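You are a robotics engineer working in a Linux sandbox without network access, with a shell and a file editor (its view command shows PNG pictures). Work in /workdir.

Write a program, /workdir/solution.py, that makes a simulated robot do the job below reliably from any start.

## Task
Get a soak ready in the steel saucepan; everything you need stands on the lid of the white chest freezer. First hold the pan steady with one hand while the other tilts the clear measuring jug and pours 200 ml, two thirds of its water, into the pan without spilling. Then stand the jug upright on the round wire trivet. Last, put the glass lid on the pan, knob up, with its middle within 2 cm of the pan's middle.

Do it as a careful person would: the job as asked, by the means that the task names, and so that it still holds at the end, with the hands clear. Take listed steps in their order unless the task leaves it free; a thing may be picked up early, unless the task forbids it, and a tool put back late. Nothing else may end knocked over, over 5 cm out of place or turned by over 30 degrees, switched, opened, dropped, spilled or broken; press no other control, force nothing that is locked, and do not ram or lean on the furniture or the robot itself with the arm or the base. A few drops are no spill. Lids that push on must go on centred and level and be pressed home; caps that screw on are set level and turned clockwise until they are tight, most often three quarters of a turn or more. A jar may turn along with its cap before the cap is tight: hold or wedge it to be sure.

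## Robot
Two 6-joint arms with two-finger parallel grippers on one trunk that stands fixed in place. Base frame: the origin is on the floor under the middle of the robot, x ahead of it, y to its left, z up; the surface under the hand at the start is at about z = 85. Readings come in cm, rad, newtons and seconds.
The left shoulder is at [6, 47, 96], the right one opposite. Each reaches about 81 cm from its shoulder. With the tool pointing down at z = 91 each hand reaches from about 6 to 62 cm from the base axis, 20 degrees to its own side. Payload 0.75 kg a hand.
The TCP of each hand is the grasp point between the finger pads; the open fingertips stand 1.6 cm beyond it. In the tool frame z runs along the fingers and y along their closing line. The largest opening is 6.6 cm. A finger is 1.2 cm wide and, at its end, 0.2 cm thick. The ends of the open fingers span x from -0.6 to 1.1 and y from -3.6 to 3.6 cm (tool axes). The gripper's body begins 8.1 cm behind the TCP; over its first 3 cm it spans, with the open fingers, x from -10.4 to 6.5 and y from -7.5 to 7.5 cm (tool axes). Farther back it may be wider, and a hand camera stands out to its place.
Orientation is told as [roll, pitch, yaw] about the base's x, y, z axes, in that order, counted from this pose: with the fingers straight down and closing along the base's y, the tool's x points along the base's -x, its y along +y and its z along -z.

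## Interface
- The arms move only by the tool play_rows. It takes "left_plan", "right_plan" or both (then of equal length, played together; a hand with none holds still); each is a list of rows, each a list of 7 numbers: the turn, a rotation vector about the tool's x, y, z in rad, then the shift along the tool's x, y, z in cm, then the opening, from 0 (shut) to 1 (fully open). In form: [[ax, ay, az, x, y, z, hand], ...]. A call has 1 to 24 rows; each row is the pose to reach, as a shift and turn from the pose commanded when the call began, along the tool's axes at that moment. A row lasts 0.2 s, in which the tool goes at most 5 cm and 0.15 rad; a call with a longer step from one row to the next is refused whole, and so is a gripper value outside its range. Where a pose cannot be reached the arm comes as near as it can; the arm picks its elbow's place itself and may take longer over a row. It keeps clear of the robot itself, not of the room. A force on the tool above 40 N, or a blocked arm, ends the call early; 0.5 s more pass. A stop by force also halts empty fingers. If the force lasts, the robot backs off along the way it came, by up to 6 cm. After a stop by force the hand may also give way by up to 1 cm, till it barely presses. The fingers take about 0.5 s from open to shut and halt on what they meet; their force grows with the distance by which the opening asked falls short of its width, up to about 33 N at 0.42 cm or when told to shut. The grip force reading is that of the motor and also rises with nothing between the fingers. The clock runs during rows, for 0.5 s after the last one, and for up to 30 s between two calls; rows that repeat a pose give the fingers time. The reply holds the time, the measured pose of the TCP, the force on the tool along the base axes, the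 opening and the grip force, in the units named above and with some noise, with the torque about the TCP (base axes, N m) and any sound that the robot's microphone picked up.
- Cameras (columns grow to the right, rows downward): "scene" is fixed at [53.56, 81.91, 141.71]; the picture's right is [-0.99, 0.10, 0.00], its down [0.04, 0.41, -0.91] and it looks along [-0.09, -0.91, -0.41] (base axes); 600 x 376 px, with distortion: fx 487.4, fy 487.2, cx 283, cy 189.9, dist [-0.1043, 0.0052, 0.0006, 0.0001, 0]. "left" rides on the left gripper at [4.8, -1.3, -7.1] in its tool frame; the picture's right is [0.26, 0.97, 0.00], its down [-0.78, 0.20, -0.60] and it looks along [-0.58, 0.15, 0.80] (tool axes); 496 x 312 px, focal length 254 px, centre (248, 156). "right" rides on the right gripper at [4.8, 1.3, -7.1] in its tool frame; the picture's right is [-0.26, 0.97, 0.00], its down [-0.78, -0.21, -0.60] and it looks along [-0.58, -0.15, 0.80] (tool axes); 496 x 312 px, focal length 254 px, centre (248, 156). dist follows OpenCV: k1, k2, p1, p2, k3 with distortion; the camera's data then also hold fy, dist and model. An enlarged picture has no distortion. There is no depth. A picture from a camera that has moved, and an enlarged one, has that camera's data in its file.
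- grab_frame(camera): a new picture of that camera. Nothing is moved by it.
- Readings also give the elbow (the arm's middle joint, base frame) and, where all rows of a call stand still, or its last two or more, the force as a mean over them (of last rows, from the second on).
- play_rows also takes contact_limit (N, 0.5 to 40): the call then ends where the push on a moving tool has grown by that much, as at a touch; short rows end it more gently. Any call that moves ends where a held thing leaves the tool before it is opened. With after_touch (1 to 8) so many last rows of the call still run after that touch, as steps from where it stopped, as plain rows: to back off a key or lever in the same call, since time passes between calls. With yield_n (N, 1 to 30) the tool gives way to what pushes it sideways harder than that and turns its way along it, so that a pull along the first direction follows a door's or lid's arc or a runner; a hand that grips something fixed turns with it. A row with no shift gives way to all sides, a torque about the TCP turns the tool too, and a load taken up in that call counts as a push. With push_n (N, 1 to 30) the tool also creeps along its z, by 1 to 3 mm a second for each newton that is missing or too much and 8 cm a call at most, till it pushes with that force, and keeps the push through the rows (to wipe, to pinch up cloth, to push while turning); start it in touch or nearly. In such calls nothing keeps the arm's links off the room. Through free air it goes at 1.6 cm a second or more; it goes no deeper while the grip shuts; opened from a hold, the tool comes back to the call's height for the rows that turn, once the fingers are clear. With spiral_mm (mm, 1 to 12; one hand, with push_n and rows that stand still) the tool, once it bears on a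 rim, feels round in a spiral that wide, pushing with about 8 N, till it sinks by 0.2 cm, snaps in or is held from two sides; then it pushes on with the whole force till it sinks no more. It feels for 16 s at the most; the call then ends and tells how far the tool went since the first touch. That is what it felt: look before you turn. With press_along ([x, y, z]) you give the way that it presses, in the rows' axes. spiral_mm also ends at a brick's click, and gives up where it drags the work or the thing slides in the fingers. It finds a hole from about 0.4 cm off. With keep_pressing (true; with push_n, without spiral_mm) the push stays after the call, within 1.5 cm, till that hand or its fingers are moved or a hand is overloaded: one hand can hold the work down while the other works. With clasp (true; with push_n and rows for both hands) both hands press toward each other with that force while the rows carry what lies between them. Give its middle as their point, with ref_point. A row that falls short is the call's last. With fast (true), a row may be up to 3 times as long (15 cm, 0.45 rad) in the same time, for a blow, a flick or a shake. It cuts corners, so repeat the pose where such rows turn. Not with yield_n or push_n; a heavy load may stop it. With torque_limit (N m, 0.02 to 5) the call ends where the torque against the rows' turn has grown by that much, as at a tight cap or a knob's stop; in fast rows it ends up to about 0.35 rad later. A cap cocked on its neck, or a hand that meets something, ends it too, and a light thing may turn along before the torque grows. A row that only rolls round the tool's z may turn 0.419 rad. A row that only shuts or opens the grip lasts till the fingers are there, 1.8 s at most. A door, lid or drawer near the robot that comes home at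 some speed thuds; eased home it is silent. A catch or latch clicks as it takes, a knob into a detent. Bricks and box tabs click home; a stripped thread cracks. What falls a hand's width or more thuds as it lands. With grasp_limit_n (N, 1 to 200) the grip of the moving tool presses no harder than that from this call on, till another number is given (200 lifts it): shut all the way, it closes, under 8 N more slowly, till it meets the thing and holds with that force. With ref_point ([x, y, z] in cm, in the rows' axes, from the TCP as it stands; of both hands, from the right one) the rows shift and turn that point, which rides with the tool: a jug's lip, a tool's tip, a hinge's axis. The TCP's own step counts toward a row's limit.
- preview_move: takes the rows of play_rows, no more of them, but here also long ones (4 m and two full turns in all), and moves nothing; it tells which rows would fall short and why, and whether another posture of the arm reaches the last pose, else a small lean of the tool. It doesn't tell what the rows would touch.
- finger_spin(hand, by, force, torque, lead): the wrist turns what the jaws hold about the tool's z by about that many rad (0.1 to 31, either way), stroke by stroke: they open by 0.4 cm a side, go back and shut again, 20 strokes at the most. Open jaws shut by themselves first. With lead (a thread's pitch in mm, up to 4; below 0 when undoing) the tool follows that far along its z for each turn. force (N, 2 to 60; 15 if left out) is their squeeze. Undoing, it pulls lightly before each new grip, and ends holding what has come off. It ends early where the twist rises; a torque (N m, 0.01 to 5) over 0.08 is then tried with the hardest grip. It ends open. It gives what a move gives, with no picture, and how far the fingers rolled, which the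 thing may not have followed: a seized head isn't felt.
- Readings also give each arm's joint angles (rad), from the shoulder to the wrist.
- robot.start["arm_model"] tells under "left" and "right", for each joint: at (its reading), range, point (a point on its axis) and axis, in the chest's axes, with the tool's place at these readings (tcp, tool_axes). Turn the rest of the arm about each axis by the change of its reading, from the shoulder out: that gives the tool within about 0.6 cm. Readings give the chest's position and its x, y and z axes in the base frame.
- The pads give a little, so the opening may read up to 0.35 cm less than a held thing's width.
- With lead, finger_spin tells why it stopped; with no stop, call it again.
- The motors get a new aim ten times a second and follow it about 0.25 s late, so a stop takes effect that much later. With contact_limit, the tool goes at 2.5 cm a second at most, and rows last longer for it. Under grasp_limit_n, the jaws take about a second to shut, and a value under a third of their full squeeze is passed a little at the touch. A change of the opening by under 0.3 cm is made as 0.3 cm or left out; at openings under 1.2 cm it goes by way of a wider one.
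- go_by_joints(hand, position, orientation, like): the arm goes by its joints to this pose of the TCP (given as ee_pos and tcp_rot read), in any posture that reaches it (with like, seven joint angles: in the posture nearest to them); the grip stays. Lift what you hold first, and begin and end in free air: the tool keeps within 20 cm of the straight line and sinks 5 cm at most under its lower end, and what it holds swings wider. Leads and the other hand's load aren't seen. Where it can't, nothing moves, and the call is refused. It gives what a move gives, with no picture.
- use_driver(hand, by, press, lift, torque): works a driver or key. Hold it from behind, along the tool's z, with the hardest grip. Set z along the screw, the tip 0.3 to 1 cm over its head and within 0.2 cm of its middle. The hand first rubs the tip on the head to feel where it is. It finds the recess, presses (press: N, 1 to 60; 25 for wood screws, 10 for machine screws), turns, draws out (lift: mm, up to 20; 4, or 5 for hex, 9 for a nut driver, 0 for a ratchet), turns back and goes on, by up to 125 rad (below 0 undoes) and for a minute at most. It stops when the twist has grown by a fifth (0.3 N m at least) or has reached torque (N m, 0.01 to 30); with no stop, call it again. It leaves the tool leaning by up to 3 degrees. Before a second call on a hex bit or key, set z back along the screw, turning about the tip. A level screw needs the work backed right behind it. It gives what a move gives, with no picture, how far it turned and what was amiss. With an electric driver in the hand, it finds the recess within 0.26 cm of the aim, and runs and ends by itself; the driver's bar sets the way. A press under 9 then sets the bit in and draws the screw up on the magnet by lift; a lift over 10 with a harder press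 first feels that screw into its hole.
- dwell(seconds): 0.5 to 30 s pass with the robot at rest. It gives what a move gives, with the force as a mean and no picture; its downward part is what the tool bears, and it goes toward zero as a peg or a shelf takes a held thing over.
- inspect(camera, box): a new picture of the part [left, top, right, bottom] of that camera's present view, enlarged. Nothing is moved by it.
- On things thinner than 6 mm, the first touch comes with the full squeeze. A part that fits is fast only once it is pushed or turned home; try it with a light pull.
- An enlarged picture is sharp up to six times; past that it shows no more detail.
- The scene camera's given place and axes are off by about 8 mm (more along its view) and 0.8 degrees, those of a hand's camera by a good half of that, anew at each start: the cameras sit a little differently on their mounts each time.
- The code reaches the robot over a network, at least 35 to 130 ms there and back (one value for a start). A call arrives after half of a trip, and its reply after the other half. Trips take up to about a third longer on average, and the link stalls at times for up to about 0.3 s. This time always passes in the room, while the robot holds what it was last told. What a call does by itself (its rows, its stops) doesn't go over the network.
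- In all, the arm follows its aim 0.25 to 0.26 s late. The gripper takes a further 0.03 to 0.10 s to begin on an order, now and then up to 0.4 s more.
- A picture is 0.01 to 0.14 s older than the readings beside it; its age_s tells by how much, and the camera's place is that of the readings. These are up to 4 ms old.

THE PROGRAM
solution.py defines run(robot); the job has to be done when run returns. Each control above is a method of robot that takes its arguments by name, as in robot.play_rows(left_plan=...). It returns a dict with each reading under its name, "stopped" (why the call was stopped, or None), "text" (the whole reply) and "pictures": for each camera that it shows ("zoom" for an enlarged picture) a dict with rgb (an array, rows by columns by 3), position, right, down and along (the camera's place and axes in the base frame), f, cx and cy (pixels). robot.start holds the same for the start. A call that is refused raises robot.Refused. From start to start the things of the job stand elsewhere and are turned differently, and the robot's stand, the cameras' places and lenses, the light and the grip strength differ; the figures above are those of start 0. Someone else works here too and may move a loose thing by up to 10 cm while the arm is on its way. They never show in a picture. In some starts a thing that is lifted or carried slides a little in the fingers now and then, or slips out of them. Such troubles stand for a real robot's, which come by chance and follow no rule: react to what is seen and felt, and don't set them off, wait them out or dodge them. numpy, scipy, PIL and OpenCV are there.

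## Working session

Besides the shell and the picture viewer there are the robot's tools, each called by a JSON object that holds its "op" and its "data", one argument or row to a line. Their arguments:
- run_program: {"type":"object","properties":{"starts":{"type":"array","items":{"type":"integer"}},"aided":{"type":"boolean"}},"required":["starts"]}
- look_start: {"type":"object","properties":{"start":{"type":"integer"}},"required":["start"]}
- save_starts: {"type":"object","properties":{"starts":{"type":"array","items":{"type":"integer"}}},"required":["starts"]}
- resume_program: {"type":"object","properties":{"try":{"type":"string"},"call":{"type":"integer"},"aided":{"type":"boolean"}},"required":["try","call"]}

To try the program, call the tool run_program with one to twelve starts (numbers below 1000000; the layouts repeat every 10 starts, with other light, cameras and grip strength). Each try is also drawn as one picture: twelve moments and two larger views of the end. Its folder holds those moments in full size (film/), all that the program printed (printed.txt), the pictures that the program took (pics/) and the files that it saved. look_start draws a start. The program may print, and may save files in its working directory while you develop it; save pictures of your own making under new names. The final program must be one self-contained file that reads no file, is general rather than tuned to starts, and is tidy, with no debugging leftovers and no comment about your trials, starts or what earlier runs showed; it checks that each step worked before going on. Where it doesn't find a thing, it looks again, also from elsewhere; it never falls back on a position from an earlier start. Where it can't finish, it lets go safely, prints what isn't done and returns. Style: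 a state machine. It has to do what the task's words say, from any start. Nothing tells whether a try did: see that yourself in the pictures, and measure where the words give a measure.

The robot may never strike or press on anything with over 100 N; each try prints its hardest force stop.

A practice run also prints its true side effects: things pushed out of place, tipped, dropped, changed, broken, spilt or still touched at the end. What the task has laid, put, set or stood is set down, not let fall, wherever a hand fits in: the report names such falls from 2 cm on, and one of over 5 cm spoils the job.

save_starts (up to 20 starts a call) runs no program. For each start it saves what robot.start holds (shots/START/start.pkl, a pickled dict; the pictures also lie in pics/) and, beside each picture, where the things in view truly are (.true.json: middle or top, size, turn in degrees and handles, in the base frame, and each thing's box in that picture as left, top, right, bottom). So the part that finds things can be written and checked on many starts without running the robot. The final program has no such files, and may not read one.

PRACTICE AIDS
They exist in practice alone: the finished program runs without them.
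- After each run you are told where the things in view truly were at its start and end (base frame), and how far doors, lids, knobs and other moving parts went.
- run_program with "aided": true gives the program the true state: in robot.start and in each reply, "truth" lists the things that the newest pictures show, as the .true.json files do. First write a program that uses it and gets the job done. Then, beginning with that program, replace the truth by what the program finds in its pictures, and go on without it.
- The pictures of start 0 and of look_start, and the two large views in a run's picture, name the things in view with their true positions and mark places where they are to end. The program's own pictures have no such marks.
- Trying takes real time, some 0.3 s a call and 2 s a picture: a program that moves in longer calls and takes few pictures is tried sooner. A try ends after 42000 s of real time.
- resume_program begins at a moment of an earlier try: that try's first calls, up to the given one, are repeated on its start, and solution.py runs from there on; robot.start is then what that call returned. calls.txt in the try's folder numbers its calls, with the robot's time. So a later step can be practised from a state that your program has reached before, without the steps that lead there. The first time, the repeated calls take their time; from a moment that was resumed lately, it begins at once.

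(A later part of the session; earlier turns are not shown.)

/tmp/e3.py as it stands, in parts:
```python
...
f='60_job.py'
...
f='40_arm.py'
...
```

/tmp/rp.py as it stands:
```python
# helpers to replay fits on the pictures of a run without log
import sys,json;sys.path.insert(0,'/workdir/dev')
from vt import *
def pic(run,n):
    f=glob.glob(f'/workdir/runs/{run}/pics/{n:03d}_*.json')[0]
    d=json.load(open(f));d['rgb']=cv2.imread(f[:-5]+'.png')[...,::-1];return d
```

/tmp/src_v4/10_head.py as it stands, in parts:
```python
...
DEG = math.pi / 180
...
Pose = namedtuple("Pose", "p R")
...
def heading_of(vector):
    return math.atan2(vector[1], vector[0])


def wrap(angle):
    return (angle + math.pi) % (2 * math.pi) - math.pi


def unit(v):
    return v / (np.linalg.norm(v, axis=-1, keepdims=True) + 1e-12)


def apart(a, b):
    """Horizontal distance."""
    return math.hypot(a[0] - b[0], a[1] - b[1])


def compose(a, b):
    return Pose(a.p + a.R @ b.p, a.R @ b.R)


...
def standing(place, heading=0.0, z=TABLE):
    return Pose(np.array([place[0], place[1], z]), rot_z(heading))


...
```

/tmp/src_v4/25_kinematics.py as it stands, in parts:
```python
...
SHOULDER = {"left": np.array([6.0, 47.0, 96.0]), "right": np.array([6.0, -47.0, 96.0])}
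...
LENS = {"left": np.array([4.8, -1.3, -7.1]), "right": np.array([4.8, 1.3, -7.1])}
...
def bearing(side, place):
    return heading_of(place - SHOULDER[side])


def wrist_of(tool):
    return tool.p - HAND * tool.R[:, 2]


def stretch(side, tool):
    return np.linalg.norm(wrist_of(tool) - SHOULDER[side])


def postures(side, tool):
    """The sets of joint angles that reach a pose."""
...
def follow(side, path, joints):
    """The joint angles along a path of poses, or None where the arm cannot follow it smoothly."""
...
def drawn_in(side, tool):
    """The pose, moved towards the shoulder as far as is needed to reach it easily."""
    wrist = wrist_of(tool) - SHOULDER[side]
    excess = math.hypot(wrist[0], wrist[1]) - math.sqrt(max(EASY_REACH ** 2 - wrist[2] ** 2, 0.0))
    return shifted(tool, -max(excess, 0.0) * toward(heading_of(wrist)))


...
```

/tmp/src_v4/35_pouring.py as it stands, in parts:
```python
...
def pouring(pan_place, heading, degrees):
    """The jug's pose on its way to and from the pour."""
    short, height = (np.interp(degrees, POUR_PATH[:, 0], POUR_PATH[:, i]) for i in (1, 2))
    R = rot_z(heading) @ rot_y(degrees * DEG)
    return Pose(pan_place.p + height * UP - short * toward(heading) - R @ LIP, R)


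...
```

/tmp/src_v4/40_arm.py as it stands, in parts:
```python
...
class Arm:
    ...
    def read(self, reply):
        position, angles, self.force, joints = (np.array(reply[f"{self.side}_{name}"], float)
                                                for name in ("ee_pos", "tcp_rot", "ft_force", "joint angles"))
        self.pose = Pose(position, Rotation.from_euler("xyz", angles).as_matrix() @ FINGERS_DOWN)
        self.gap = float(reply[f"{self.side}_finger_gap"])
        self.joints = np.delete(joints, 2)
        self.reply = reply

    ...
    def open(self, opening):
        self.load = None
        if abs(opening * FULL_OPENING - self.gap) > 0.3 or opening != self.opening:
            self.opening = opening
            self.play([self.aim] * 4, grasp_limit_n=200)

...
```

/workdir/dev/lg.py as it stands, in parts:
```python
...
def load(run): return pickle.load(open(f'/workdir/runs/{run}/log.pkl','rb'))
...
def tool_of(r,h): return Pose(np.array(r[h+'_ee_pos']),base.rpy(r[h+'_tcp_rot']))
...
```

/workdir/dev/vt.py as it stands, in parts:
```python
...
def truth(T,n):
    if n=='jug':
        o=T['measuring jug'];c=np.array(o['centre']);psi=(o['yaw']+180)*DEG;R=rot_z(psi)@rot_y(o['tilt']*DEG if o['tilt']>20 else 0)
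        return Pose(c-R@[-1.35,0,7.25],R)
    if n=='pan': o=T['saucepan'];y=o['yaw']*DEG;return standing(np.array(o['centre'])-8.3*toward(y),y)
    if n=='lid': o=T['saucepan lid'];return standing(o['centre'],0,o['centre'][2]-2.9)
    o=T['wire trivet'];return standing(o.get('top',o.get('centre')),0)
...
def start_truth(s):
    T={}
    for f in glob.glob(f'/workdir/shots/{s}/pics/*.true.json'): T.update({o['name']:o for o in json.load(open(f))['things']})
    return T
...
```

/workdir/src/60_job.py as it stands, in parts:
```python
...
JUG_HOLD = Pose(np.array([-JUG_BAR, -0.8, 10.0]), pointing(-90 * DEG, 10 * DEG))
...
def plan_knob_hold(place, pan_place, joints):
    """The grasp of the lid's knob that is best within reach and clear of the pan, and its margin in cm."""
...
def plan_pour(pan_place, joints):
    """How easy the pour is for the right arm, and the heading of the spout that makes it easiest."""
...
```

View /tmp/m.png

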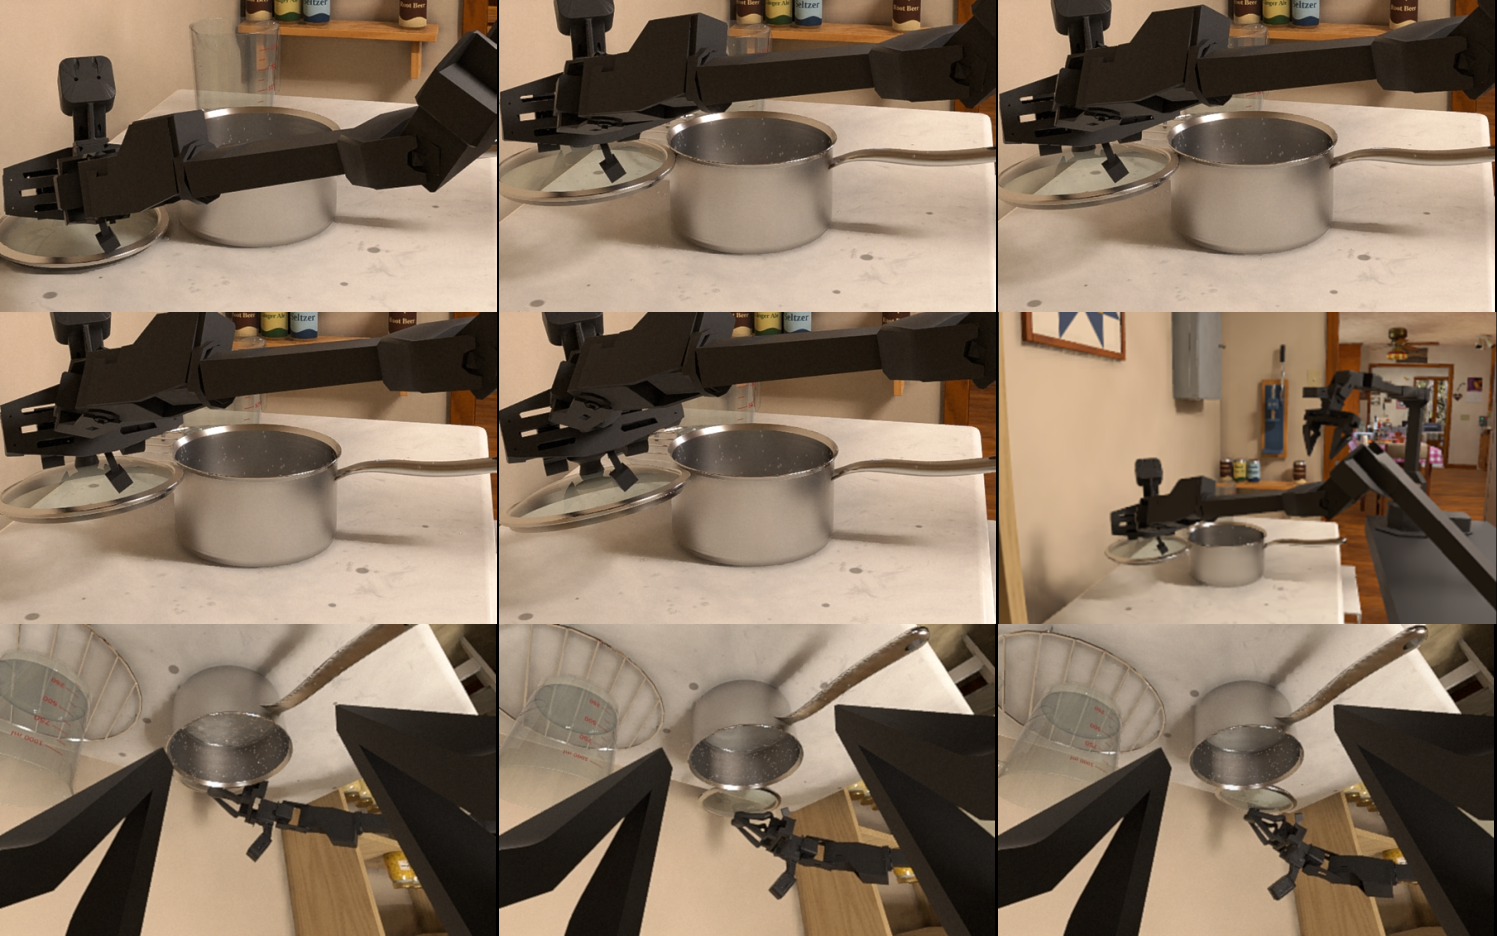

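```bash
cd /workdir; python3 - <<'E'
exec(open('/tmp/rp.py').read())
d=pic('026_start406',180);C=np.array([d['right'],d['down'],d['along']]).T
M=np.array([[.26,.97,0],[-.78,.2,-.6],[-.58,.15,.8]]).T
u,_,vt_=np.linalg.svd(C@M.T);R=u@vt_;p=np.array(d['position'])-R@LENS['left']+6*R[:,2];T=Pose(p,R)
print(p,'dip',-np.degrees(np.arcsin(R[2,2])),'head',heading_of(R[:,2])/DEG,'bearing',bearing('left',p)/DEG)
top=drawn_in('left',Pose(np.r_[p[:2],104.9],R))
for t in np.linspace(0,1,8):
    P=Pose(p+t*(top.p-p),R);print(P.p,round(stretch('left',P),1),postures('left',P))
E
sed -n 1,60p /tmp/kh.py | head -40
```

```text
[69.82 10.63 89.78] dip 20.17256145086269 head -58.645791010425945 bearing -29.67775600413309
[69.82 10.63 89.78] 57.8 [array([ 0.36,  1.06,  0.81,  1.38,  0.63, -1.59]), array([ 0.36,  1.06,  0.81, -1.76, -0.63,  1.55])]
[69.35 10.81 91.94] 57.3 [array([ 0.36,  1.  ,  0.85,  1.36,  0.63, -1.57]), array([ 0.36,  1.  ,  0.85, -1.78, -0.63,  1.58])]
[68.88 10.98 94.1 ] 57.0 [array([ 0.36,  0.94,  0.89,  1.33,  0.64, -1.53]), array([ 0.36,  0.94,  0.89, -1.81, -0.64,  1.61])]
[68.41 11.16 96.26] 56.7 [array([ 0.36,  0.89,  0.91,  1.3 ,  0.64, -1.49]), array([ 0.36,  0.89,  0.91, -1.84, -0.64,  1.65])]
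[67.94 11.34 98.42] 56.5 [array([ 0.36,  0.85,  0.93,  1.26,  0.65, -1.44]), array([ 0.36,  0.85,  0.93, -1.88, -0.65,  1.7 ])]
[ 67.47  11.52 100.58] 56.4 [array([ 0.36,  0.8 ,  0.94,  1.22,  0.66, -1.39]), array([ 0.36,  0.8 ,  0.94, -1.92, -0.66,  1.75])]
[ 66.99  11.69 102.74] 56.4 [array([ 0.36,  0.76,  0.94,  1.17,  0.68, -1.33]), array([ 0.36,  0.76,  0.94, -1.97, -0.68,  1.81])]
[ 66.52  11.87 104.9 ] 56.5 [array([ 0.36,  0.73,  0.93,  1.12,  0.7 , -1.27]), array([ 0.36,  0.73,  0.93, -2.02, -0.7 ,  1.87])]
import sys;sys.path.insert(0,'/workdir/dev')
from vt import *
HULL=np.array([[0,y,-8,2.3] for y in (-6,-3,0,3,6)]+[[5.4,-1.4,-8.1,1.5]]+[[0,0,-z,3.0] for z in range(11,24,3)])
def room(tool,pan):
    c=tool.p+HULL[:,:3]@tool.R.T-pan.p
    return np.min(np.hypot(np.maximum(np.hypot(c[:,0],c[:,1])-PAN_RIM,0),np.maximum(c[:,2]-PAN_HEIGHT,0))-HULL[:,3])
q=np.array([.4,.5,1.2,0,.8,0])
def plan(lid,pan):
    best=[]
    for dip,off in itertools.product(range(20,91,5),range(-45,46,15)):
        h=Pose(lid.p+5.27*UP,pointing(bearing('left',lid.p)+off*DEG,dip*DEG))
        if stretch('left',h)>58.3: continue
        path=[backed(h,b) for b in(13,9,6,3,0)]
        e=ease('left',path[::2],q);r=min(room(t,pan) for t in path)
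        if e>.29: best.append((min(r,2.5)+2*min(e,.5)-.004*abs(off)-.003*abs(dip-45),r,e,dip,off))
    return max(best) if best else None
rng=np.random.default_rng(0)
for who in('none','pan','lid'):
  out=[]
  for s in range(10):
    T=start_truth(s);P,L,J,V=(truth(T,n) for n in('pan','lid','jug','trivet'))
    n=0
    while n<(1 if who=='none' else 40):
        d=rng.uniform(5,10)*toward(rng.uniform(0,6.3));p=shifted(P,d*(who=='pan'));l=shifted(L,d*(who=='lid'))
        if apart(p.p,l.p)<18.5 or (who=='pan' and apart(p.p,V.p)<20.5) or (who=='lid' and (apart(l.p,V.p)<20.5 or l.p[0]>75)): continue
        n+=1;b=plan(l,p);out.append(b[1] if b else -9)
        if who=='none': print(s,np.array(b))
  out=np.array(out);print(who,'unreach',np.mean(out==-9),'<0',np.mean((out<0)&(out>-9)),'<1',np.mean((out<1)&(out>-9)),'<2',np.mean((out<2)&(out>-9)))
print(np.array(plan(standing((72.1,14)),standing((52.8,16.9)))))
```

```bash
cd /workdir; cat > /tmp/ff.py <<'E'
import sys;sys.path.insert(0,'/workdir/dev')
from lg import *
A=[]
for run in sum((runs(p) for p in sys.argv[1:]),[]):
    best={}
    for e in load(run):
        if e['kind']=='call' and e['name'] in('play_rows','go_by_joints'):
            r=e['reply'];h=e['kw'].get('hand') or('left' if 'left_plan' in e['kw'] else 'right')
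            F=np.array(r[h+'_ft_force']);t=tool_of(r,h);q=np.delete(r[h+'_joint angles'],2)
            rad=unit(wrist_of(t)-SHOULDER[h])
            A.append([np.linalg.norm(F),stretch(h,t),abs(q[4]),F@rad])
            if A[-1][0]>best.get(h,(0,))[0]: best[h]=(A[-1][0],f"{h} {e['state']} n{e['n']} F{F} rad{F@rad:.0f} st{stretch(h,t):.1f} q5 {q[4]:.2f} z{t.p[2]:.0f}")
    print(run[-3:],' || '.join(b[1] for b in best.values()))
A=np.array(A)
for a,b in((0,45),(45,50),(50,53),(53,55),(55,56),(56,57),(57,61)):
    for c,d in((0,.45),(.45,.8),(.8,3)):
        m=(A[:,1]>a)&(A[:,1]<=b)&(A[:,2]>c)&(A[:,2]<=d)
        if m.sum(): print((a,b),(c,d),m.sum(),np.percentile(A[m,0],[50,95,100]),end=' | ')
    print()
E
python3 /tmp/ff.py '025*' '021*' '022*' | cut -c1-230
```

```text
310 left PLACE_LID n118 F[ 29.9 -11.   -3.4] rad29 st56.7 q5 0.63 z102 || right CHECK_JUG n84 F[-18.9 -12.  -11.6] rad-25 st56.4 q5 1.36 z109
311 left TAKE_LID n108 F[-20.9   6.5   3.6] rad-22 st55.2 q5 0.36 z90 || right CHECK_JUG n84 F[-20.2 -12.6 -11.9] rad-26 st56.3 q5 1.36 z109
312 left TAKE_LID n93 F[-19.    8.5  -9.2] rad-22 st56.3 q5 1.47 z109 || right CHECK_JUG n82 F[-16.4  -8.2  -9.4] rad-20 st56.3 q5 1.47 z109
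313 left PLACE_LID n169 F[ 23.2 -13.1  -3. ] rad24 st50.6 q5 0.69 z107 || right CHECK_JUG n137 F[-17.2  -8.2  -9.5] rad-21 st54.6 q5 1.31 z109
314 left TAKE_LID n92 F[-19.1   8.9  -9.5] rad-23 st56.2 q5 1.48 z109 || right CHECK_JUG n84 F[-19.6 -13.8 -12.1] rad-27 st56.2 q5 1.36 z109
315 left TURN_JUG n32 F[-17.7  22.1  -6.5] rad-29 st56.6 q5 1.01 z97 || right TURN_JUG n49 F[16.5 22.8  9. ] rad29 st56.8 q5 1.55 z103
316 left TAKE_LID n98 F[-22.3  11.2 -11.9] rad-27 st56.3 q5 1.36 z109 || right CHECK_JUG n84 F[-16.   -6.9  -9.2] rad-20 st55.8 q5 1.45 z109
317 left TAKE_LID n124 F[-19.5   8.1   0.7] rad-21 st54.2 q5 0.51 z90 || right TURN_JUG n17 F[-18.3 -10.3 -12.2] rad-24 st56.4 q5 1.84 z109
318 left TAKE_LID n170 F[-20.8   2.5   4.7] rad-21 st54.8 q5 0.92 z89 || right CHECK_JUG n139 F[-21.1 -11.7 -13.2] rad-27 st56.3 q5 1.36 z109
319 left TAKE_LID n125 F[-22.5   9.5   0.4] rad-24 st55.1 q5 0.41 z90 || right CHECK_JUG n105 F[-18.4  -9.6 -10.7] rad-23 st55.1 q5 1.32 z109
323 left TAKE_LID n143 F[-25.7  14.   -0.2] rad-29 st55.6 q5 0.41 z90 || right CHECK_JUG n120 F[-18.8  -9.1 -11.2] rad-24 st56.4 q5 1.47 z109
327 left TAKE_LID n126 F[-21.2   7.8  -0.3] rad-22 st54.1 q5 0.48 z90 || right TURN_JUG n24 F[22.1 13.9  7.3] rad26 st56.5 q5 1.72 z104
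118 left PLACE_LID n210 F[ 16.2 -11.9  -1.8] rad17 st44.7 q5 0.58 z102 || right TURN_JUG n26 F[-13.6 -19.3 -13.1] rad-27 st56.4 q5 1.85 z109
120 left TAKE_LID n101 F[-26.3   7.9   2.9] rad-27 st58.0 q5 0.44 z90 || right POUR n54 F[-11.5 -22.8  -7. ] rad-26 st56.8 q5 0.82 z113
121 left TAKE_LID n88 F[-20.1   8.3  -9.5] rad-23 st56.4 q5 1.48 z109 || right POUR n53 F[-12.2 -24.3  -6.1] rad-28 st56.7 q5 0.90 z111
124 left PLACE_LID n132 F[22.2 -6.8 -2.4] rad22 st52.3 q5 0.76 z100 || right TURN_JUG n15 F[14.7 18.7 10.6] rad25 st54.1 q5 1.78 z108
126 left HOLD_PAN n20 F[ -0.4  21.6 -11.2] rad-24 st55.0 q5 1.70 z109 || right CHECK_JUG n80 F[-18.3  -7.4 -10.7] rad-22 st55.7 q5 1.45 z109
130 left TAKE_LID n51 F[-19.5   8.2  -9.9] rad-23 st56.3 q5 1.37 z109 || right SURVEY n5 F[ 6.8 12.  11.2] rad17 st49.8 q5 1.89 z115
134 left PLACE_LID n84 F[28.4 -6.6 -2.6] rad27 st56.7 q5 1.03 z105 || right SURVEY n5 F[ 7.6 13.1 11.5] rad18 st49.9 q5 1.89 z115
(0, 45) (0, 0.45) 46 [10.38 18.01 18.25] | (0, 45) (0.45, 0.8) 304 [ 9.12 17.61 21.09] | (0, 45) (0.8, 3) 484 [ 8.63 17.02 19.41] | 
(45, 50) (0, 0.45) 33 [ 8.56 17.9  21.59] | (45, 50) (0.45, 0.8) 206 [ 8.97 20.87 23.63] | (45, 50) (0.8, 3) 496 [ 9.31 20.   25.02] | 
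(50, 53) (0, 0.45) 15 [17.6  20.2  23.17] | (50, 53) (0.45, 0.8) 40 [20.58 23.74 26.81] | (50, 53) (0.8, 3) 130 [15.58 23.49 24.04] | 
(53, 55) (0, 0.45) 8 [20.24 20.89 21.07] | (53, 55) (0.45, 0.8) 24 [21.03 24.43 25.3 ] | (53, 55) (0.8, 3) 88 [18.36 25.61 26.7 ] | 
(55, 56) (0, 0.45) 14 [20.86 26.12 29.27] | (55, 56) (0.45, 0.8) 4 [ 8.87 12.48 12.97] | (55, 56) (0.8, 3) 56 [11.54 23.92 24.22] | 
(56, 57) (0, 0.45) 10 [11.71 20.26 20.43] | (56, 57) (0.45, 0.8) 22 [12.32 18.75 32.04] | (56, 57) (0.8, 3) 84 [22.71 27.83 29.55] | 
(57, 61) (0, 0.45) 3 [19.54 26.81 27.61] | (57, 61) (0.45, 0.8) 4 [21.68 28.49 28.68] | (57, 61) (0.8, 3) 4 [22.26 27.43 27.81] | 
```

```bash
cd /workdir; python3 - <<'E'
import sys;sys.path.insert(0,'/workdir/dev')
from lg import *
for run in runs('025*')+runs('022*'):
    L=[e for e in load(run) if e['kind']=='call' and e['name']=='play_rows' and 'left_plan' in e['kw']]
    i=next(i for i,e in enumerate(L) if e['state']=='PLACE_LID')
    out=[]
    for e in L[i-1:i+3]:
        r=e['reply'];t=tool_of(r,'left');F=np.array(r['left_ft_force']);q=np.delete(r['left_joint angles'],2)
        out.append(f"{len(e['kw']['left_plan'])}r z{t.p[2]:.0f} st{stretch('left',t):.1f} q{q[1]:.2f},{q[2]:.2f} F{F@unit(wrist_of(t)-SHOULDER['left']):+.0f}")
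    print(run[-3:],' | '.join(out))
E
```

```text
310 7r z90 st58.2 q1.03,0.75 F-10 | 14r z102 st56.7 q0.72,0.91 F+29 | 3r z105 st56.7 q0.67,0.92 F+11 | 11r z107 st44.2 q0.13,1.70 F+15
311 7r z90 st55.2 q0.88,1.04 F-18 | 13r z101 st56.6 q0.73,0.93 F-4 | 4r z105 st57.0 q0.69,0.89 F-5 | 12r z108 st45.1 q0.17,1.66 F+15
312 7r z90 st54.2 q0.84,1.12 F-17 | 13r z101 st56.6 q0.73,0.92 F-5 | 4r z105 st56.9 q0.68,0.90 F-5 | 14r z107 st47.2 q0.25,1.55 F+18
313 7r z90 st54.6 q0.92,1.09 F-16 | 13r z101 st56.7 q0.80,0.92 F-3 | 4r z105 st56.9 q0.74,0.89 F+6 | 9r z107 st50.6 q0.45,1.36 F+24
314 7r z90 st54.5 q0.89,1.10 F-20 | 13r z100 st56.7 q0.78,0.92 F-2 | 4r z105 st56.9 q0.72,0.89 F-1 | 10r z107 st44.5 q0.19,1.69 F+16
315 7r z90 st54.1 q0.84,1.13 F-6 | 13r z101 st56.6 q0.73,0.92 F-5 | 4r z105 st56.9 q0.68,0.90 F-5 | 13r z108 st46.3 q0.21,1.60 F+18
316 7r z90 st56.4 q0.99,0.95 F-6 | 13r z101 st56.7 q0.80,0.92 F-4 | 4r z105 st56.9 q0.75,0.90 F-3 | 12r z107 st49.3 q0.40,1.44 F+21
317 7r z90 st54.2 q0.76,1.12 F-11 | 13r z101 st56.6 q0.65,0.93 F-3 | 4r z105 st56.8 q0.60,0.91 F-1 | 13r z107 st47.4 q0.16,1.54 F+16
318 7r z89 st54.9 q0.90,1.07 F-9 | 13r z101 st56.5 q0.75,0.94 F-1 | 4r z105 st57.0 q0.71,0.89 F+6 | 8r z107 st44.9 q0.20,1.67 F+16
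319 7r z90 st55.2 q0.83,1.04 F-19 | 13r z101 st56.6 q0.68,0.92 F-3 | 4r z105 st56.8 q0.63,0.90 F-2 | 12r z107 st49.9 q0.29,1.40 F+19
323 7r z90 st55.6 q0.84,1.01 F-5 | 13r z101 st56.8 q0.69,0.91 F-5 | 4r z105 st56.9 q0.63,0.90 F+15 | 11r z107 st49.7 q0.29,1.41 F+22
327 7r z90 st54.1 q0.76,1.13 F-11 | 13r z101 st56.5 q0.65,0.93 F-3 | 4r z105 st56.9 q0.61,0.90 F-1 | 13r z107 st47.1 q0.15,1.56 F+17
130 7r z91 st57.1 q1.02,0.88 F-7 | 12r z100 st56.6 q0.81,0.92 F-3 | 4r z105 st56.9 q0.76,0.90 F-2 | 16r z108 st38.9 q0.04,1.94 F+12
134 7r z90 st54.6 q0.89,1.09 F-19 | 13r z98 st55.9 q0.78,0.99 F+13 | 4r z98 st55.9 q0.78,0.99 F+6 | 6r z100 st52.4 q0.59,1.25 F+22
```

```bash
cd /workdir; python3 - <<'E'
import sys;sys.path.insert(0,'/workdir/dev')
from lg import *
for run in runs('025_start31[0158]')+runs('021_start12[01]')+runs('023_start137'):
    out=[]
    for e in load(run):
        if e['kind']=='call' and e['name']=='play_rows' and 'right_plan' in e['kw'] and e['state'] in('POUR','MEASURE'):
            r=e['reply'];t=tool_of(r,'right');F=np.array(r['right_ft_force']);q=np.delete(r['right_joint angles'],2)
            out.append(f"{stretch('right',t):.1f}:{F@unit(wrist_of(t)-SHOULDER['right']):+.0f}")
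    print(run[-3:],' '.join(out))
q=np.array([.9,.4,1.4,-1.5,.8,1.5])
for y in(2.2,7.2,12.2,20):
    P=standing((47,y),math.pi);e,h=plan_pour(P,q);print(y,round(e,2),round((h-bearing('right',P.p))/DEG))
    for a in range(32,81,8):
        path=[compose(pouring(P,bearing('right',P.p)+a*DEG,d),JUG_HOLD) for d in range(0,81,10)];f=follow('right',path,q)
        print('   ',a,np.array([stretch('right',t) for t in path]).round(1),None if f is None else (round(np.abs(f[:,4]).min(),2),round(min(map(leeway,f)),2)))
q=np.array([.4,.5,1.2,0,.8,0])
for s in range(10):
    T=start_truth(s);P,L=truth(T,'pan'),truth(T,'lid');h,m=plan_knob_hold(L,P,q);t=compose(L,h)
    print(s,round(apart(L.p,SHOULDER['left']),1),'st',round(stretch('left',t),1),'dip',round(-np.degrees(np.arcsin(t.R[2,2]))),'aside',round(wrap(heading_of(t.R[:,2])-bearing('left',L.p))/DEG),'margin',round(m,1))
E
```

```text
310 43.8:-16 48.1:-14 49.2:-17 49.5:-15 50.3:-20 51.5:-21 51.6:-19 51.7:-13 43.4:+7 45.0:-16
311 43.5:-17 47.8:-19 48.6:-19 48.9:-19 49.6:-20 51.2:-22 51.3:-21 51.3:-18 43.7:+8 47.3:-18
315 40.5:-15 46.2:-17 47.1:-18 48.1:-19 49.6:-20 51.3:-22 51.5:-13 51.5:-14 41.6:+13 48.9:-19
318 48.1:-21 50.6:-12 51.6:-9 51.6:-6 52.3:-11 53.2:-25 53.3:-22 53.2:-9 47.1:+11 47.9:-21
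120 43.4:-18 48.5:-19 49.8:-20 52.1:-22 56.8:-26 52.7:+20 44.2:+12 47.2:-17
121 43.1:-17 48.5:-19 49.9:-21 52.0:-23 56.7:-28 52.6:+22 43.9:+10 47.2:-18
137 39.3:-14 45.9:-18 47.9:-20 49.6:-21 54.2:-25 50.1:+20 38.8:+10 47.8:-17 39.2:+15 45.6:-18 47.9:-18 50.0:-21 54.0:-23 49.9:+21 38.7:+10 48.2:-17
2.2 1.0 44
    32 [29.2 31.2 33.7 36.9 40.8 45.1 47.1 49.5 52.1] (np.float64(1.06), np.float64(0.64))
    40 [30.  31.7 33.8 36.6 40.  43.7 45.6 47.7 50.2] (np.float64(0.86), np.float64(0.54))
    48 [32.2 33.5 35.1 37.2 40.  43.1 44.6 46.5 48.7] (np.float64(0.67), np.float64(0.36))
    56 [35.5 36.3 37.4 38.9 40.8 43.1 44.3 45.8 47.6] (np.float64(0.51), np.float64(0.12))
    64 [39.6 40.  40.6 41.3 42.4 43.9 44.6 45.7 47. ] (np.float64(0.39), np.float64(0.55))
    72 [44.2 44.2 44.3 44.4 44.6 45.2 45.5 46.1 47. ] (np.float64(0.29), np.float64(0.69))
    80 [49.  48.7 48.5 48.  47.4 47.1 47.  47.1 47.4] (np.float64(0.23), np.float64(0.63))
7.2 1.0 48
    32 [33.  34.9 37.3 40.5 44.4 48.7 50.7 53.1 55.7] (np.float64(1.05), np.float64(0.55))
    40 [33.7 35.4 37.5 40.2 43.6 47.4 49.2 51.4 53.8] (np.float64(0.85), np.float64(0.6))
    48 [35.8 37.1 38.7 40.9 43.6 46.8 48.3 50.2 52.3] (np.float64(0.66), np.float64(0.44))
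    56 [39.  39.9 41.  42.5 44.4 46.8 48.  49.5 51.3] (np.float64(0.5), np.float64(0.21))
    64 [43.  43.4 44.  44.9 46.  47.5 48.3 49.3 50.7] (np.float64(0.35), np.float64(0.44))
    72 [47.5 47.5 47.7 47.9 48.2 48.8 49.2 49.8 50.6] (np.float64(0.22), np.float64(0.55))
    80 [52.2 52.  51.8 51.4 50.9 50.7 50.6 50.8 51.1] (np.float64(0.15), np.float64(0.52))
12.2 0.85 52
    32 [36.9 38.8 41.2 44.3 48.2 52.5 54.5 56.9 59.5] (np.float64(1.03), np.float64(0.32))
    40 [37.6 39.3 41.3 44.  47.4 51.2 53.  55.2 57.6] (np.float64(0.83), np.float64(0.45))
    48 [39.7 40.9 42.5 44.7 47.4 50.6 52.1 54.  56.1] (np.float64(0.65), np.float64(0.53))
    56 [42.7 43.6 44.7 46.2 48.2 50.6 51.8 53.3 55.1] (np.float64(0.46), np.float64(0.32))
    64 [46.6 47.  47.7 48.6 49.7 51.3 52.1 53.2 54.5] (np.float64(0.3), np.float64(0.27))
    72 [51.  51.1 51.3 51.5 51.9 52.6 53.  53.6 54.5] (np.float64(0.15), np.float64(0.34))
    80 [55.7 55.5 55.3 55.  54.6 54.5 54.4 54.6 54.9] None
20 -1.0 72
    32 [43.3 45.1 47.5 50.6 54.5 58.7 60.7 63.1 65.7] None
    40 [44.  45.6 47.6 50.3 53.7 57.4 59.2 61.4 63.8] None
    48 [45.9 47.1 48.7 50.9 53.7 56.8 58.4 60.2 62.3] None
    56 [48.8 49.7 50.8 52.4 54.4 56.9 58.  59.6 61.3] None
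    64 [52.5 53.  53.7 54.6 55.9 57.5 58.3 59.4 60.8] None
    72 [56.8 56.9 57.2 57.5 58.  58.8 59.2 59.9 60.7] None
    80 [61.4 61.3 61.2 60.9 60.7 60.6 60.6 60.8 61.2] None
0 73.9 st 57.5 dip 30 aside -15 margin 2.5
1 71.0 st 54.6 dip 30 aside -15 margin 2.5
2 71.1 st 54.7 dip 30 aside -15 margin 2.5
3 70.2 st 54.9 dip 35 aside -15 margin 2.5
4 69.5 st 57.2 dip 40 aside -30 margin 2.5
5 70.4 st 55.5 dip 40 aside 0 margin 2.5
6 73.5 st 55.6 dip 20 aside -15 margin 2.5
7 67.3 st 53.9 dip 45 aside 0 margin 2.5
8 66.1 st 52.7 dip 45 aside 0 margin 2.5
9 69.8 st 55.0 dip 40 aside 0 margin 2.5
```

```bash
cd /workdir; ls; wc -l src/* solution.py; cat build.sh; ls runs | tail -15
```

```text
build.sh
dev
pics
runs
shots
solution.py
src
start0
    95 src/10_head.py
   175 src/20_shapes.py
    91 src/25_kinematics.py
   250 src/30_vision.py
    50 src/35_pouring.py
   179 src/40_arm.py
   122 src/50_looking.py
   608 src/60_job.py
  1570 solution.py
  3140 total
#!/bin/bash
# build.sh            -> final program;  build.sh dev "python statements" -> with logging hooks
cd /workdir; cat src/*.py > solution.py
if [ "$1" = dev ]; then python3 - "$2" <<'P'
import sys
open('/workdir/solution.py','a').write(open('/workdir/dev/hooks.py').read().replace('#DEVFLAGS',sys.argv[1]))
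P
fi
python3 -c "import ast;ast.parse(open('/workdir/solution.py').read())" && wc -l solution.py
025_start317
025_start318
025_start319
025_start323
025_start327
026_start400
026_start401
026_start402
026_start403
026_start404
026_start405
026_start406
026_start407
026_start408
026_start409
```

```bash
cd /workdir; cat src/10_head* src/35_pouring* src/40_arm*
```

```text
"""Pour 200 ml from the measuring jug into the saucepan, stand the jug on the trivet, put the lid on.

Lengths are in cm, volumes in ml and angles in rad unless they are named degrees. Things are
found by fitting their outlines to pictures: the scene camera tells roughly where they are and
how the held jug leans, and a hand's own camera guides it the rest of the way.
"""

import itertools
import math
from collections import Counter, namedtuple
from enum import Enum, auto
from functools import partial

import cv2
import numpy as np
from scipy.spatial.transform import Rotation

DEG = math.pi / 180
UP, LEVEL = np.array([0.0, 0.0, 1.0]), np.array([1.0, 1.0, 0.0])
TABLE = 85.0


# ---------------------------------------------------------------- geometry

Pose = namedtuple("Pose", "p R")


def turn(vector):
    return Rotation.from_rotvec(vector).as_matrix()


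def turn_of(R):
    return Rotation.from_matrix(R).as_rotvec()


def rot_y(angle):
    return turn([0, angle, 0])


def rot_z(angle):
    return turn([0, 0, angle])


def toward(heading):
    return np.array([math.cos(heading), math.sin(heading), 0.0])


def heading_of(vector):
    return math.atan2(vector[1], vector[0])


def wrap(angle):
    return (angle + math.pi) % (2 * math.pi) - math.pi


def unit(v):
    return v / (np.linalg.norm(v, axis=-1, keepdims=True) + 1e-12)


def apart(a, b):
    """Horizontal distance."""
    return math.hypot(a[0] - b[0], a[1] - b[1])


def compose(a, b):
    return Pose(a.p + a.R @ b.p, a.R @ b.R)


def relative(a, b):
    """Pose b in the frame of pose a."""
    return Pose(a.R.T @ (b.p - a.p), a.R.T @ b.R)


def shifted(pose, by):
    return Pose(pose.p + by, pose.R)


def backed(tool, by):
    return shifted(tool, -by * tool.R[:, 2])


def standing(place, heading=0.0, z=TABLE):
    return Pose(np.array([place[0], place[1], z]), rot_z(heading))


def levelling(R):
    """The smallest turn that sets the z axis of R upright."""
    axis = np.cross(R[:, 2], UP)
    return turn(unit(axis) * math.atan2(np.linalg.norm(axis), R[2, 2]))


def tilt_of(R):
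    return math.acos(np.clip(R[2, 2], -1, 1))


# ---------------------------------------------------------------- pouring

ASKED, STATED_FILL, SHORT_MEASURE = 200.0, 300.0, 15.0
CREST, OUTFLOW = 12.7, 105.0            # where the spout begins, and ml/s for a head of 1 cm over it
WRIST_GIVE = 0.7                        # degrees by which the soft wrist tips the jug beyond its readings
POUR_PATH = np.array([                  # degrees of tilt; the lip's distance from the pan's middle; its height
    [0, 14.0, 20.0], [25, 10.0, 18.0], [50, 3.5, 14.8], [58, 3.5, 13.2], [70, 3.5, 12.0], [85, 3.5, 11.4]])


def pouring(pan_place, heading, degrees):
    """The jug's pose on its way to and from the pour."""
    short, height = (np.interp(degrees, POUR_PATH[:, 0], POUR_PATH[:, i]) for i in (1, 2))
    R = rot_z(heading) @ rot_y(degrees * DEG)
    return Pose(pan_place.p + height * UP - short * toward(heading) - R @ LIP, R)


def retained(degrees, heads):
    """What the tilted jug holds when the water stands by these heights over the spout's crest."""
    z = np.arange(JUG_FLOOR + 0.05, JUG_HEIGHT, 0.1)
    radius, sine, cosine = water_radius(z), math.sin(degrees * DEG), math.cos(degrees * DEG)
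    surface = CREST * cosine - water_radius(CREST) * sine + np.asarray(heads, float)[..., None]
    shore = np.clip((z * cosine - surface) / (sine * radius), -1, 1)
    return 0.1 * np.sum(radius ** 2 * (np.arccos(shore) - shore * np.sqrt(1 - shore ** 2)), -1)


def ready_tilt(volume):
    """A tilt in degrees that is well short of pouring."""
    return next((degrees for degrees in range(50, 10, -2) if retained(degrees + 8, 0) > volume), 10)


def pour_tilts(ready, top):
    """The tilt for each row: down to the top tilt, a pause, and briskly back to cut the stream."""
    rows = math.ceil((top - ready) / 6.5)
    return np.r_[np.linspace(ready, top, rows + 1)[1:], [top] * 6, np.linspace(top, ready, rows + 1)[1:]]


def left_after(volume, ready, top):
    heads = np.linspace(0, 4, 21)
    for degrees in np.repeat(pour_tilts(ready, top), 2):
        head = np.interp(volume, retained(degrees, heads), heads)
        volume -= 0.1 * OUTFLOW * head ** 2 / (1 + 0.1 * head)
    return volume


def top_tilt(volume, wanted, ready):
    """The tilt in degrees that leaves the wanted volume in the jug."""
    tops = np.arange(86.0, ready + 5, -2)
    return float(np.interp(wanted, [left_after(volume, ready, top) for top in tops], tops))


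# ---------------------------------------------------------------- the arms

FULL_OPENING = 6.6
CLEAR = TABLE + 25                      # hands travel above this height
PARK = {side: Pose(np.array([22.0, y, 116.0]), FINGERS_DOWN) for side, y in (("left", 22.0), ("right", -22.0))}


class Setback(Exception):
    """A step did not go as planned."""


class NoWay(Setback):
    """The arm cannot go there; nothing has moved."""


class NotSeen(Setback):
    """A thing shows in none of the pictures, from wherever they are taken."""


class Arm:
    """An arm and its camera. `pose` is where it reads to be, `aim` where it was last sent."""

    def __init__(self, robot, side):
        self.robot, self.side = robot, side
        self.read(robot.start)
        self.aim, self.opening, self.load, self.load_in_hand = self.pose, 1.0, None, None
        view = View(robot.grab_frame(camera=side)["pictures"][side])
        fit = fit_near(view, lambda eye: fingers(self.gap), self.pose, spread_of(0.4, 0.4, 0.2, 0.2), 1500)
        self.lens_error = relative(self.pose, fit).p if fit.score > 0.45 else np.zeros(3)

    def read(self, reply):
        position, angles, self.force, joints = (np.array(reply[f"{self.side}_{name}"], float)
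                                                for name in ("ee_pos", "tcp_rot", "ft_force", "joint angles"))
        self.pose = Pose(position, Rotation.from_euler("xyz", angles).as_matrix() @ FINGERS_DOWN)
        self.gap = float(reply[f"{self.side}_finger_gap"])
        self.joints = np.delete(joints, 2)
        self.reply = reply

    def spine(self):
        """Points along the arm, from its foot to its fingers."""
        shoulder = SHOULDER[self.side]
        knots = [shoulder - 12 * UP, shoulder, self.reply[f"{self.side}_elbow"], wrist_of(self.pose), self.pose.p]
        return np.concatenate([np.linspace(a, b, 6) for a, b in zip(knots, knots[1:])])

    def view(self):
        view = View(self.robot.grab_frame(camera=self.side)["pictures"][self.side])
        view.eye -= self.pose.R @ self.lens_error
        for body in finger_bodies(self.gap):
            view.hide(self.pose.p + body @ self.pose.R.T, 4)
        return view

    def levelled(self, fit):
        """Where a standing thing is, given that its seeming lean is the error of the hand's own."""
        level = levelling(fit.R)
        return Pose(self.pose.p + level @ (fit.p - self.pose.p), level @ fit.R)

    def call(self, control, aim, **arguments):
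        try:
            self.read(control(**arguments))
        except self.robot.Refused as refusal:
            raise NoWay(f"the {self.side} arm refused a move: {refusal}") from refusal
        self.aim = self.pose if self.reply["stopped"] else aim
        if self.reply["stopped"]:
            raise Setback(f"the {self.side} arm was stopped: {self.reply['stopped']}")

    def play(self, aims, **options):
        for i in range(0, len(aims), 24):
            steps = [relative(self.aim, aim) for aim in aims[i:i + 24]]
            rows = [[*turn_of(step.R).tolist(), *step.p.tolist(), self.opening] for step in steps]
            self.call(self.robot.play_rows, aims[i:i + 24][-1], **{f"{self.side}_plan": rows}, **options)

    def glide(self, aims, speed=2.5):
        """Send the hand through some aims on straight lines, by `speed` cm a row."""
        rows, last = [], self.aim
        for aim in aims:
            swing = turn_of(last.R.T @ aim.R)
            count = math.ceil(max(np.linalg.norm(aim.p - last.p) / speed,
                                  np.linalg.norm(swing) / min(0.14, 0.06 * speed), 1))
            rows += [Pose(last.p + t * (aim.p - last.p), last.R @ turn(t * swing))
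                     for t in np.arange(1, count + 1) / count]
            last = aim
        self.play(rows)

    def aim_for(self, pose):
        """The aim that makes up for the soft joints' present sag."""
        return Pose(self.aim.p + pose.p - self.pose.p, pose.R @ self.pose.R.T @ self.aim.R)

    def sweep(self, poses, speed=2.5):
        self.glide([self.aim_for(pose) for pose in poses], speed)

    def reach(self, pose, speed=2.0, passes=3, within=0.2):
        """Go to a pose and correct until the readings agree with it."""
        for _ in range(passes):
            self.sweep([pose], speed)
            miss = relative(pose, self.pose)
            off = np.linalg.norm(miss.p)
            if off > 6.0 or (off < within and np.linalg.norm(turn_of(miss.R)) < within * 6 * DEG):
                break
        if off > 3.0:
            raise Setback(f"the {self.side} hand stays {off:.0f} cm from where it should be")

    def above(self, pose, height=CLEAR):
        return drawn_in(self.side, shifted(pose, max(height - pose.p[2], 0.0) * UP))

    def travel(self, pose):
        """Take the empty hand to a pose by way of the free air above the things."""
        if self.pose.p[2] < CLEAR - 3:
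            self.glide([self.above(self.aim)], 3.5)
        over = self.above(pose)
        options = postures(self.side, over)
        if not options or stretch(self.side, pose) > FULL_REACH + 1.0:
            raise NoWay(f"the {self.side} arm cannot reach that far")
        joints = min(options, key=lambda q: np.abs(q - self.joints).sum())
        self.call(self.robot.go_by_joints, over, hand=self.side, position=over.p.tolist(),
                  orientation=Rotation.from_matrix(over.R @ FINGERS_DOWN).as_euler("xyz").tolist(),
                  like=np.insert(joints, 2, 0.0).tolist())
        if np.linalg.norm(pose.p - over.p) > 0.3:
            self.glide([pose], 3.0)

    @property
    def parked(self):
        return np.linalg.norm(self.pose.p - PARK[self.side].p) < 2.0

    def park(self):
        if not self.parked:
            self.travel(PARK[self.side])

    def open(self, opening):
        self.load = None
        if abs(opening * FULL_OPENING - self.gap) > 0.3 or opening != self.opening:
            self.opening = opening
            self.play([self.aim] * 4, grasp_limit_n=200)

    def grip(self, thing, gaps, shift=np.zeros(3), force=200):
        """Shut the fingers, and make sure by their gap that they hold the thing."""
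        self.opening = 0.0
        self.play([shifted(self.aim, min(1.0, i / 3) * shift) for i in range(1, 8)], grasp_limit_n=force)
        if not gaps[0] < self.gap < gaps[1]:
            raise Setback(f"the {self.side} hand has missed the {thing.name}")
        self.load, self.load_in_hand = thing, relative(self.pose, thing.place)

    def load_pose(self):
        return compose(self.pose, self.load_in_hand)

    def check_grip(self, reply):
        """Raise if the readings show that the fingers have lost their load."""
        self.read(reply)
        if self.load and self.gap < 0.2:
            thing, self.load = self.load, None
            thing.place = self.load_pose()
            raise Setback(f"the {self.side} hand has lost the {thing.name}")

    def set_down(self, drop):
        """Lower the load by about `drop` cm, and on in steps until it sinks no more."""
        start = self.pose.p
        self.glide([shifted(self.aim, -max(drop - 1.0, 0.0) * UP)], 0.8)
        heights = [self.pose.p[2]]
        for _ in range(14):
            drift = (self.pose.p - start) * LEVEL
            self.glide([shifted(self.aim, -0.6 * UP - 0.5 * drift)], 0.35)
            heights.append(self.pose.p[2])
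            steps = 2 if start[2] - heights[-1] > 1.0 else 5        # joint friction delays the start
            if len(heights) > steps and heights[-1 - steps] - heights[-1] < 0.13 * steps:
                self.glide([shifted(self.aim, 0.45 * steps * UP)])
                return
        raise Setback(f"nothing bears the {self.load.name}")

    def withdraw(self, opening):
        """Open the fingers and back away. Level fingers sink as they go, so as not to catch under a handle."""
        self.open(opening)
        if self.pose.p[2] < CLEAR - 3:
            steepness = -self.aim.R[2, 2]
            away = backed(self.aim, 5.0 if steepness > 0.9 else 7.0)
            if steepness < 0.35:
                away = shifted(backed(self.aim, 9.0), -(9.0 * steepness + 0.8) * UP)
            self.glide([away], 1.2)
            self.glide([self.above(away)], 3.5)
```

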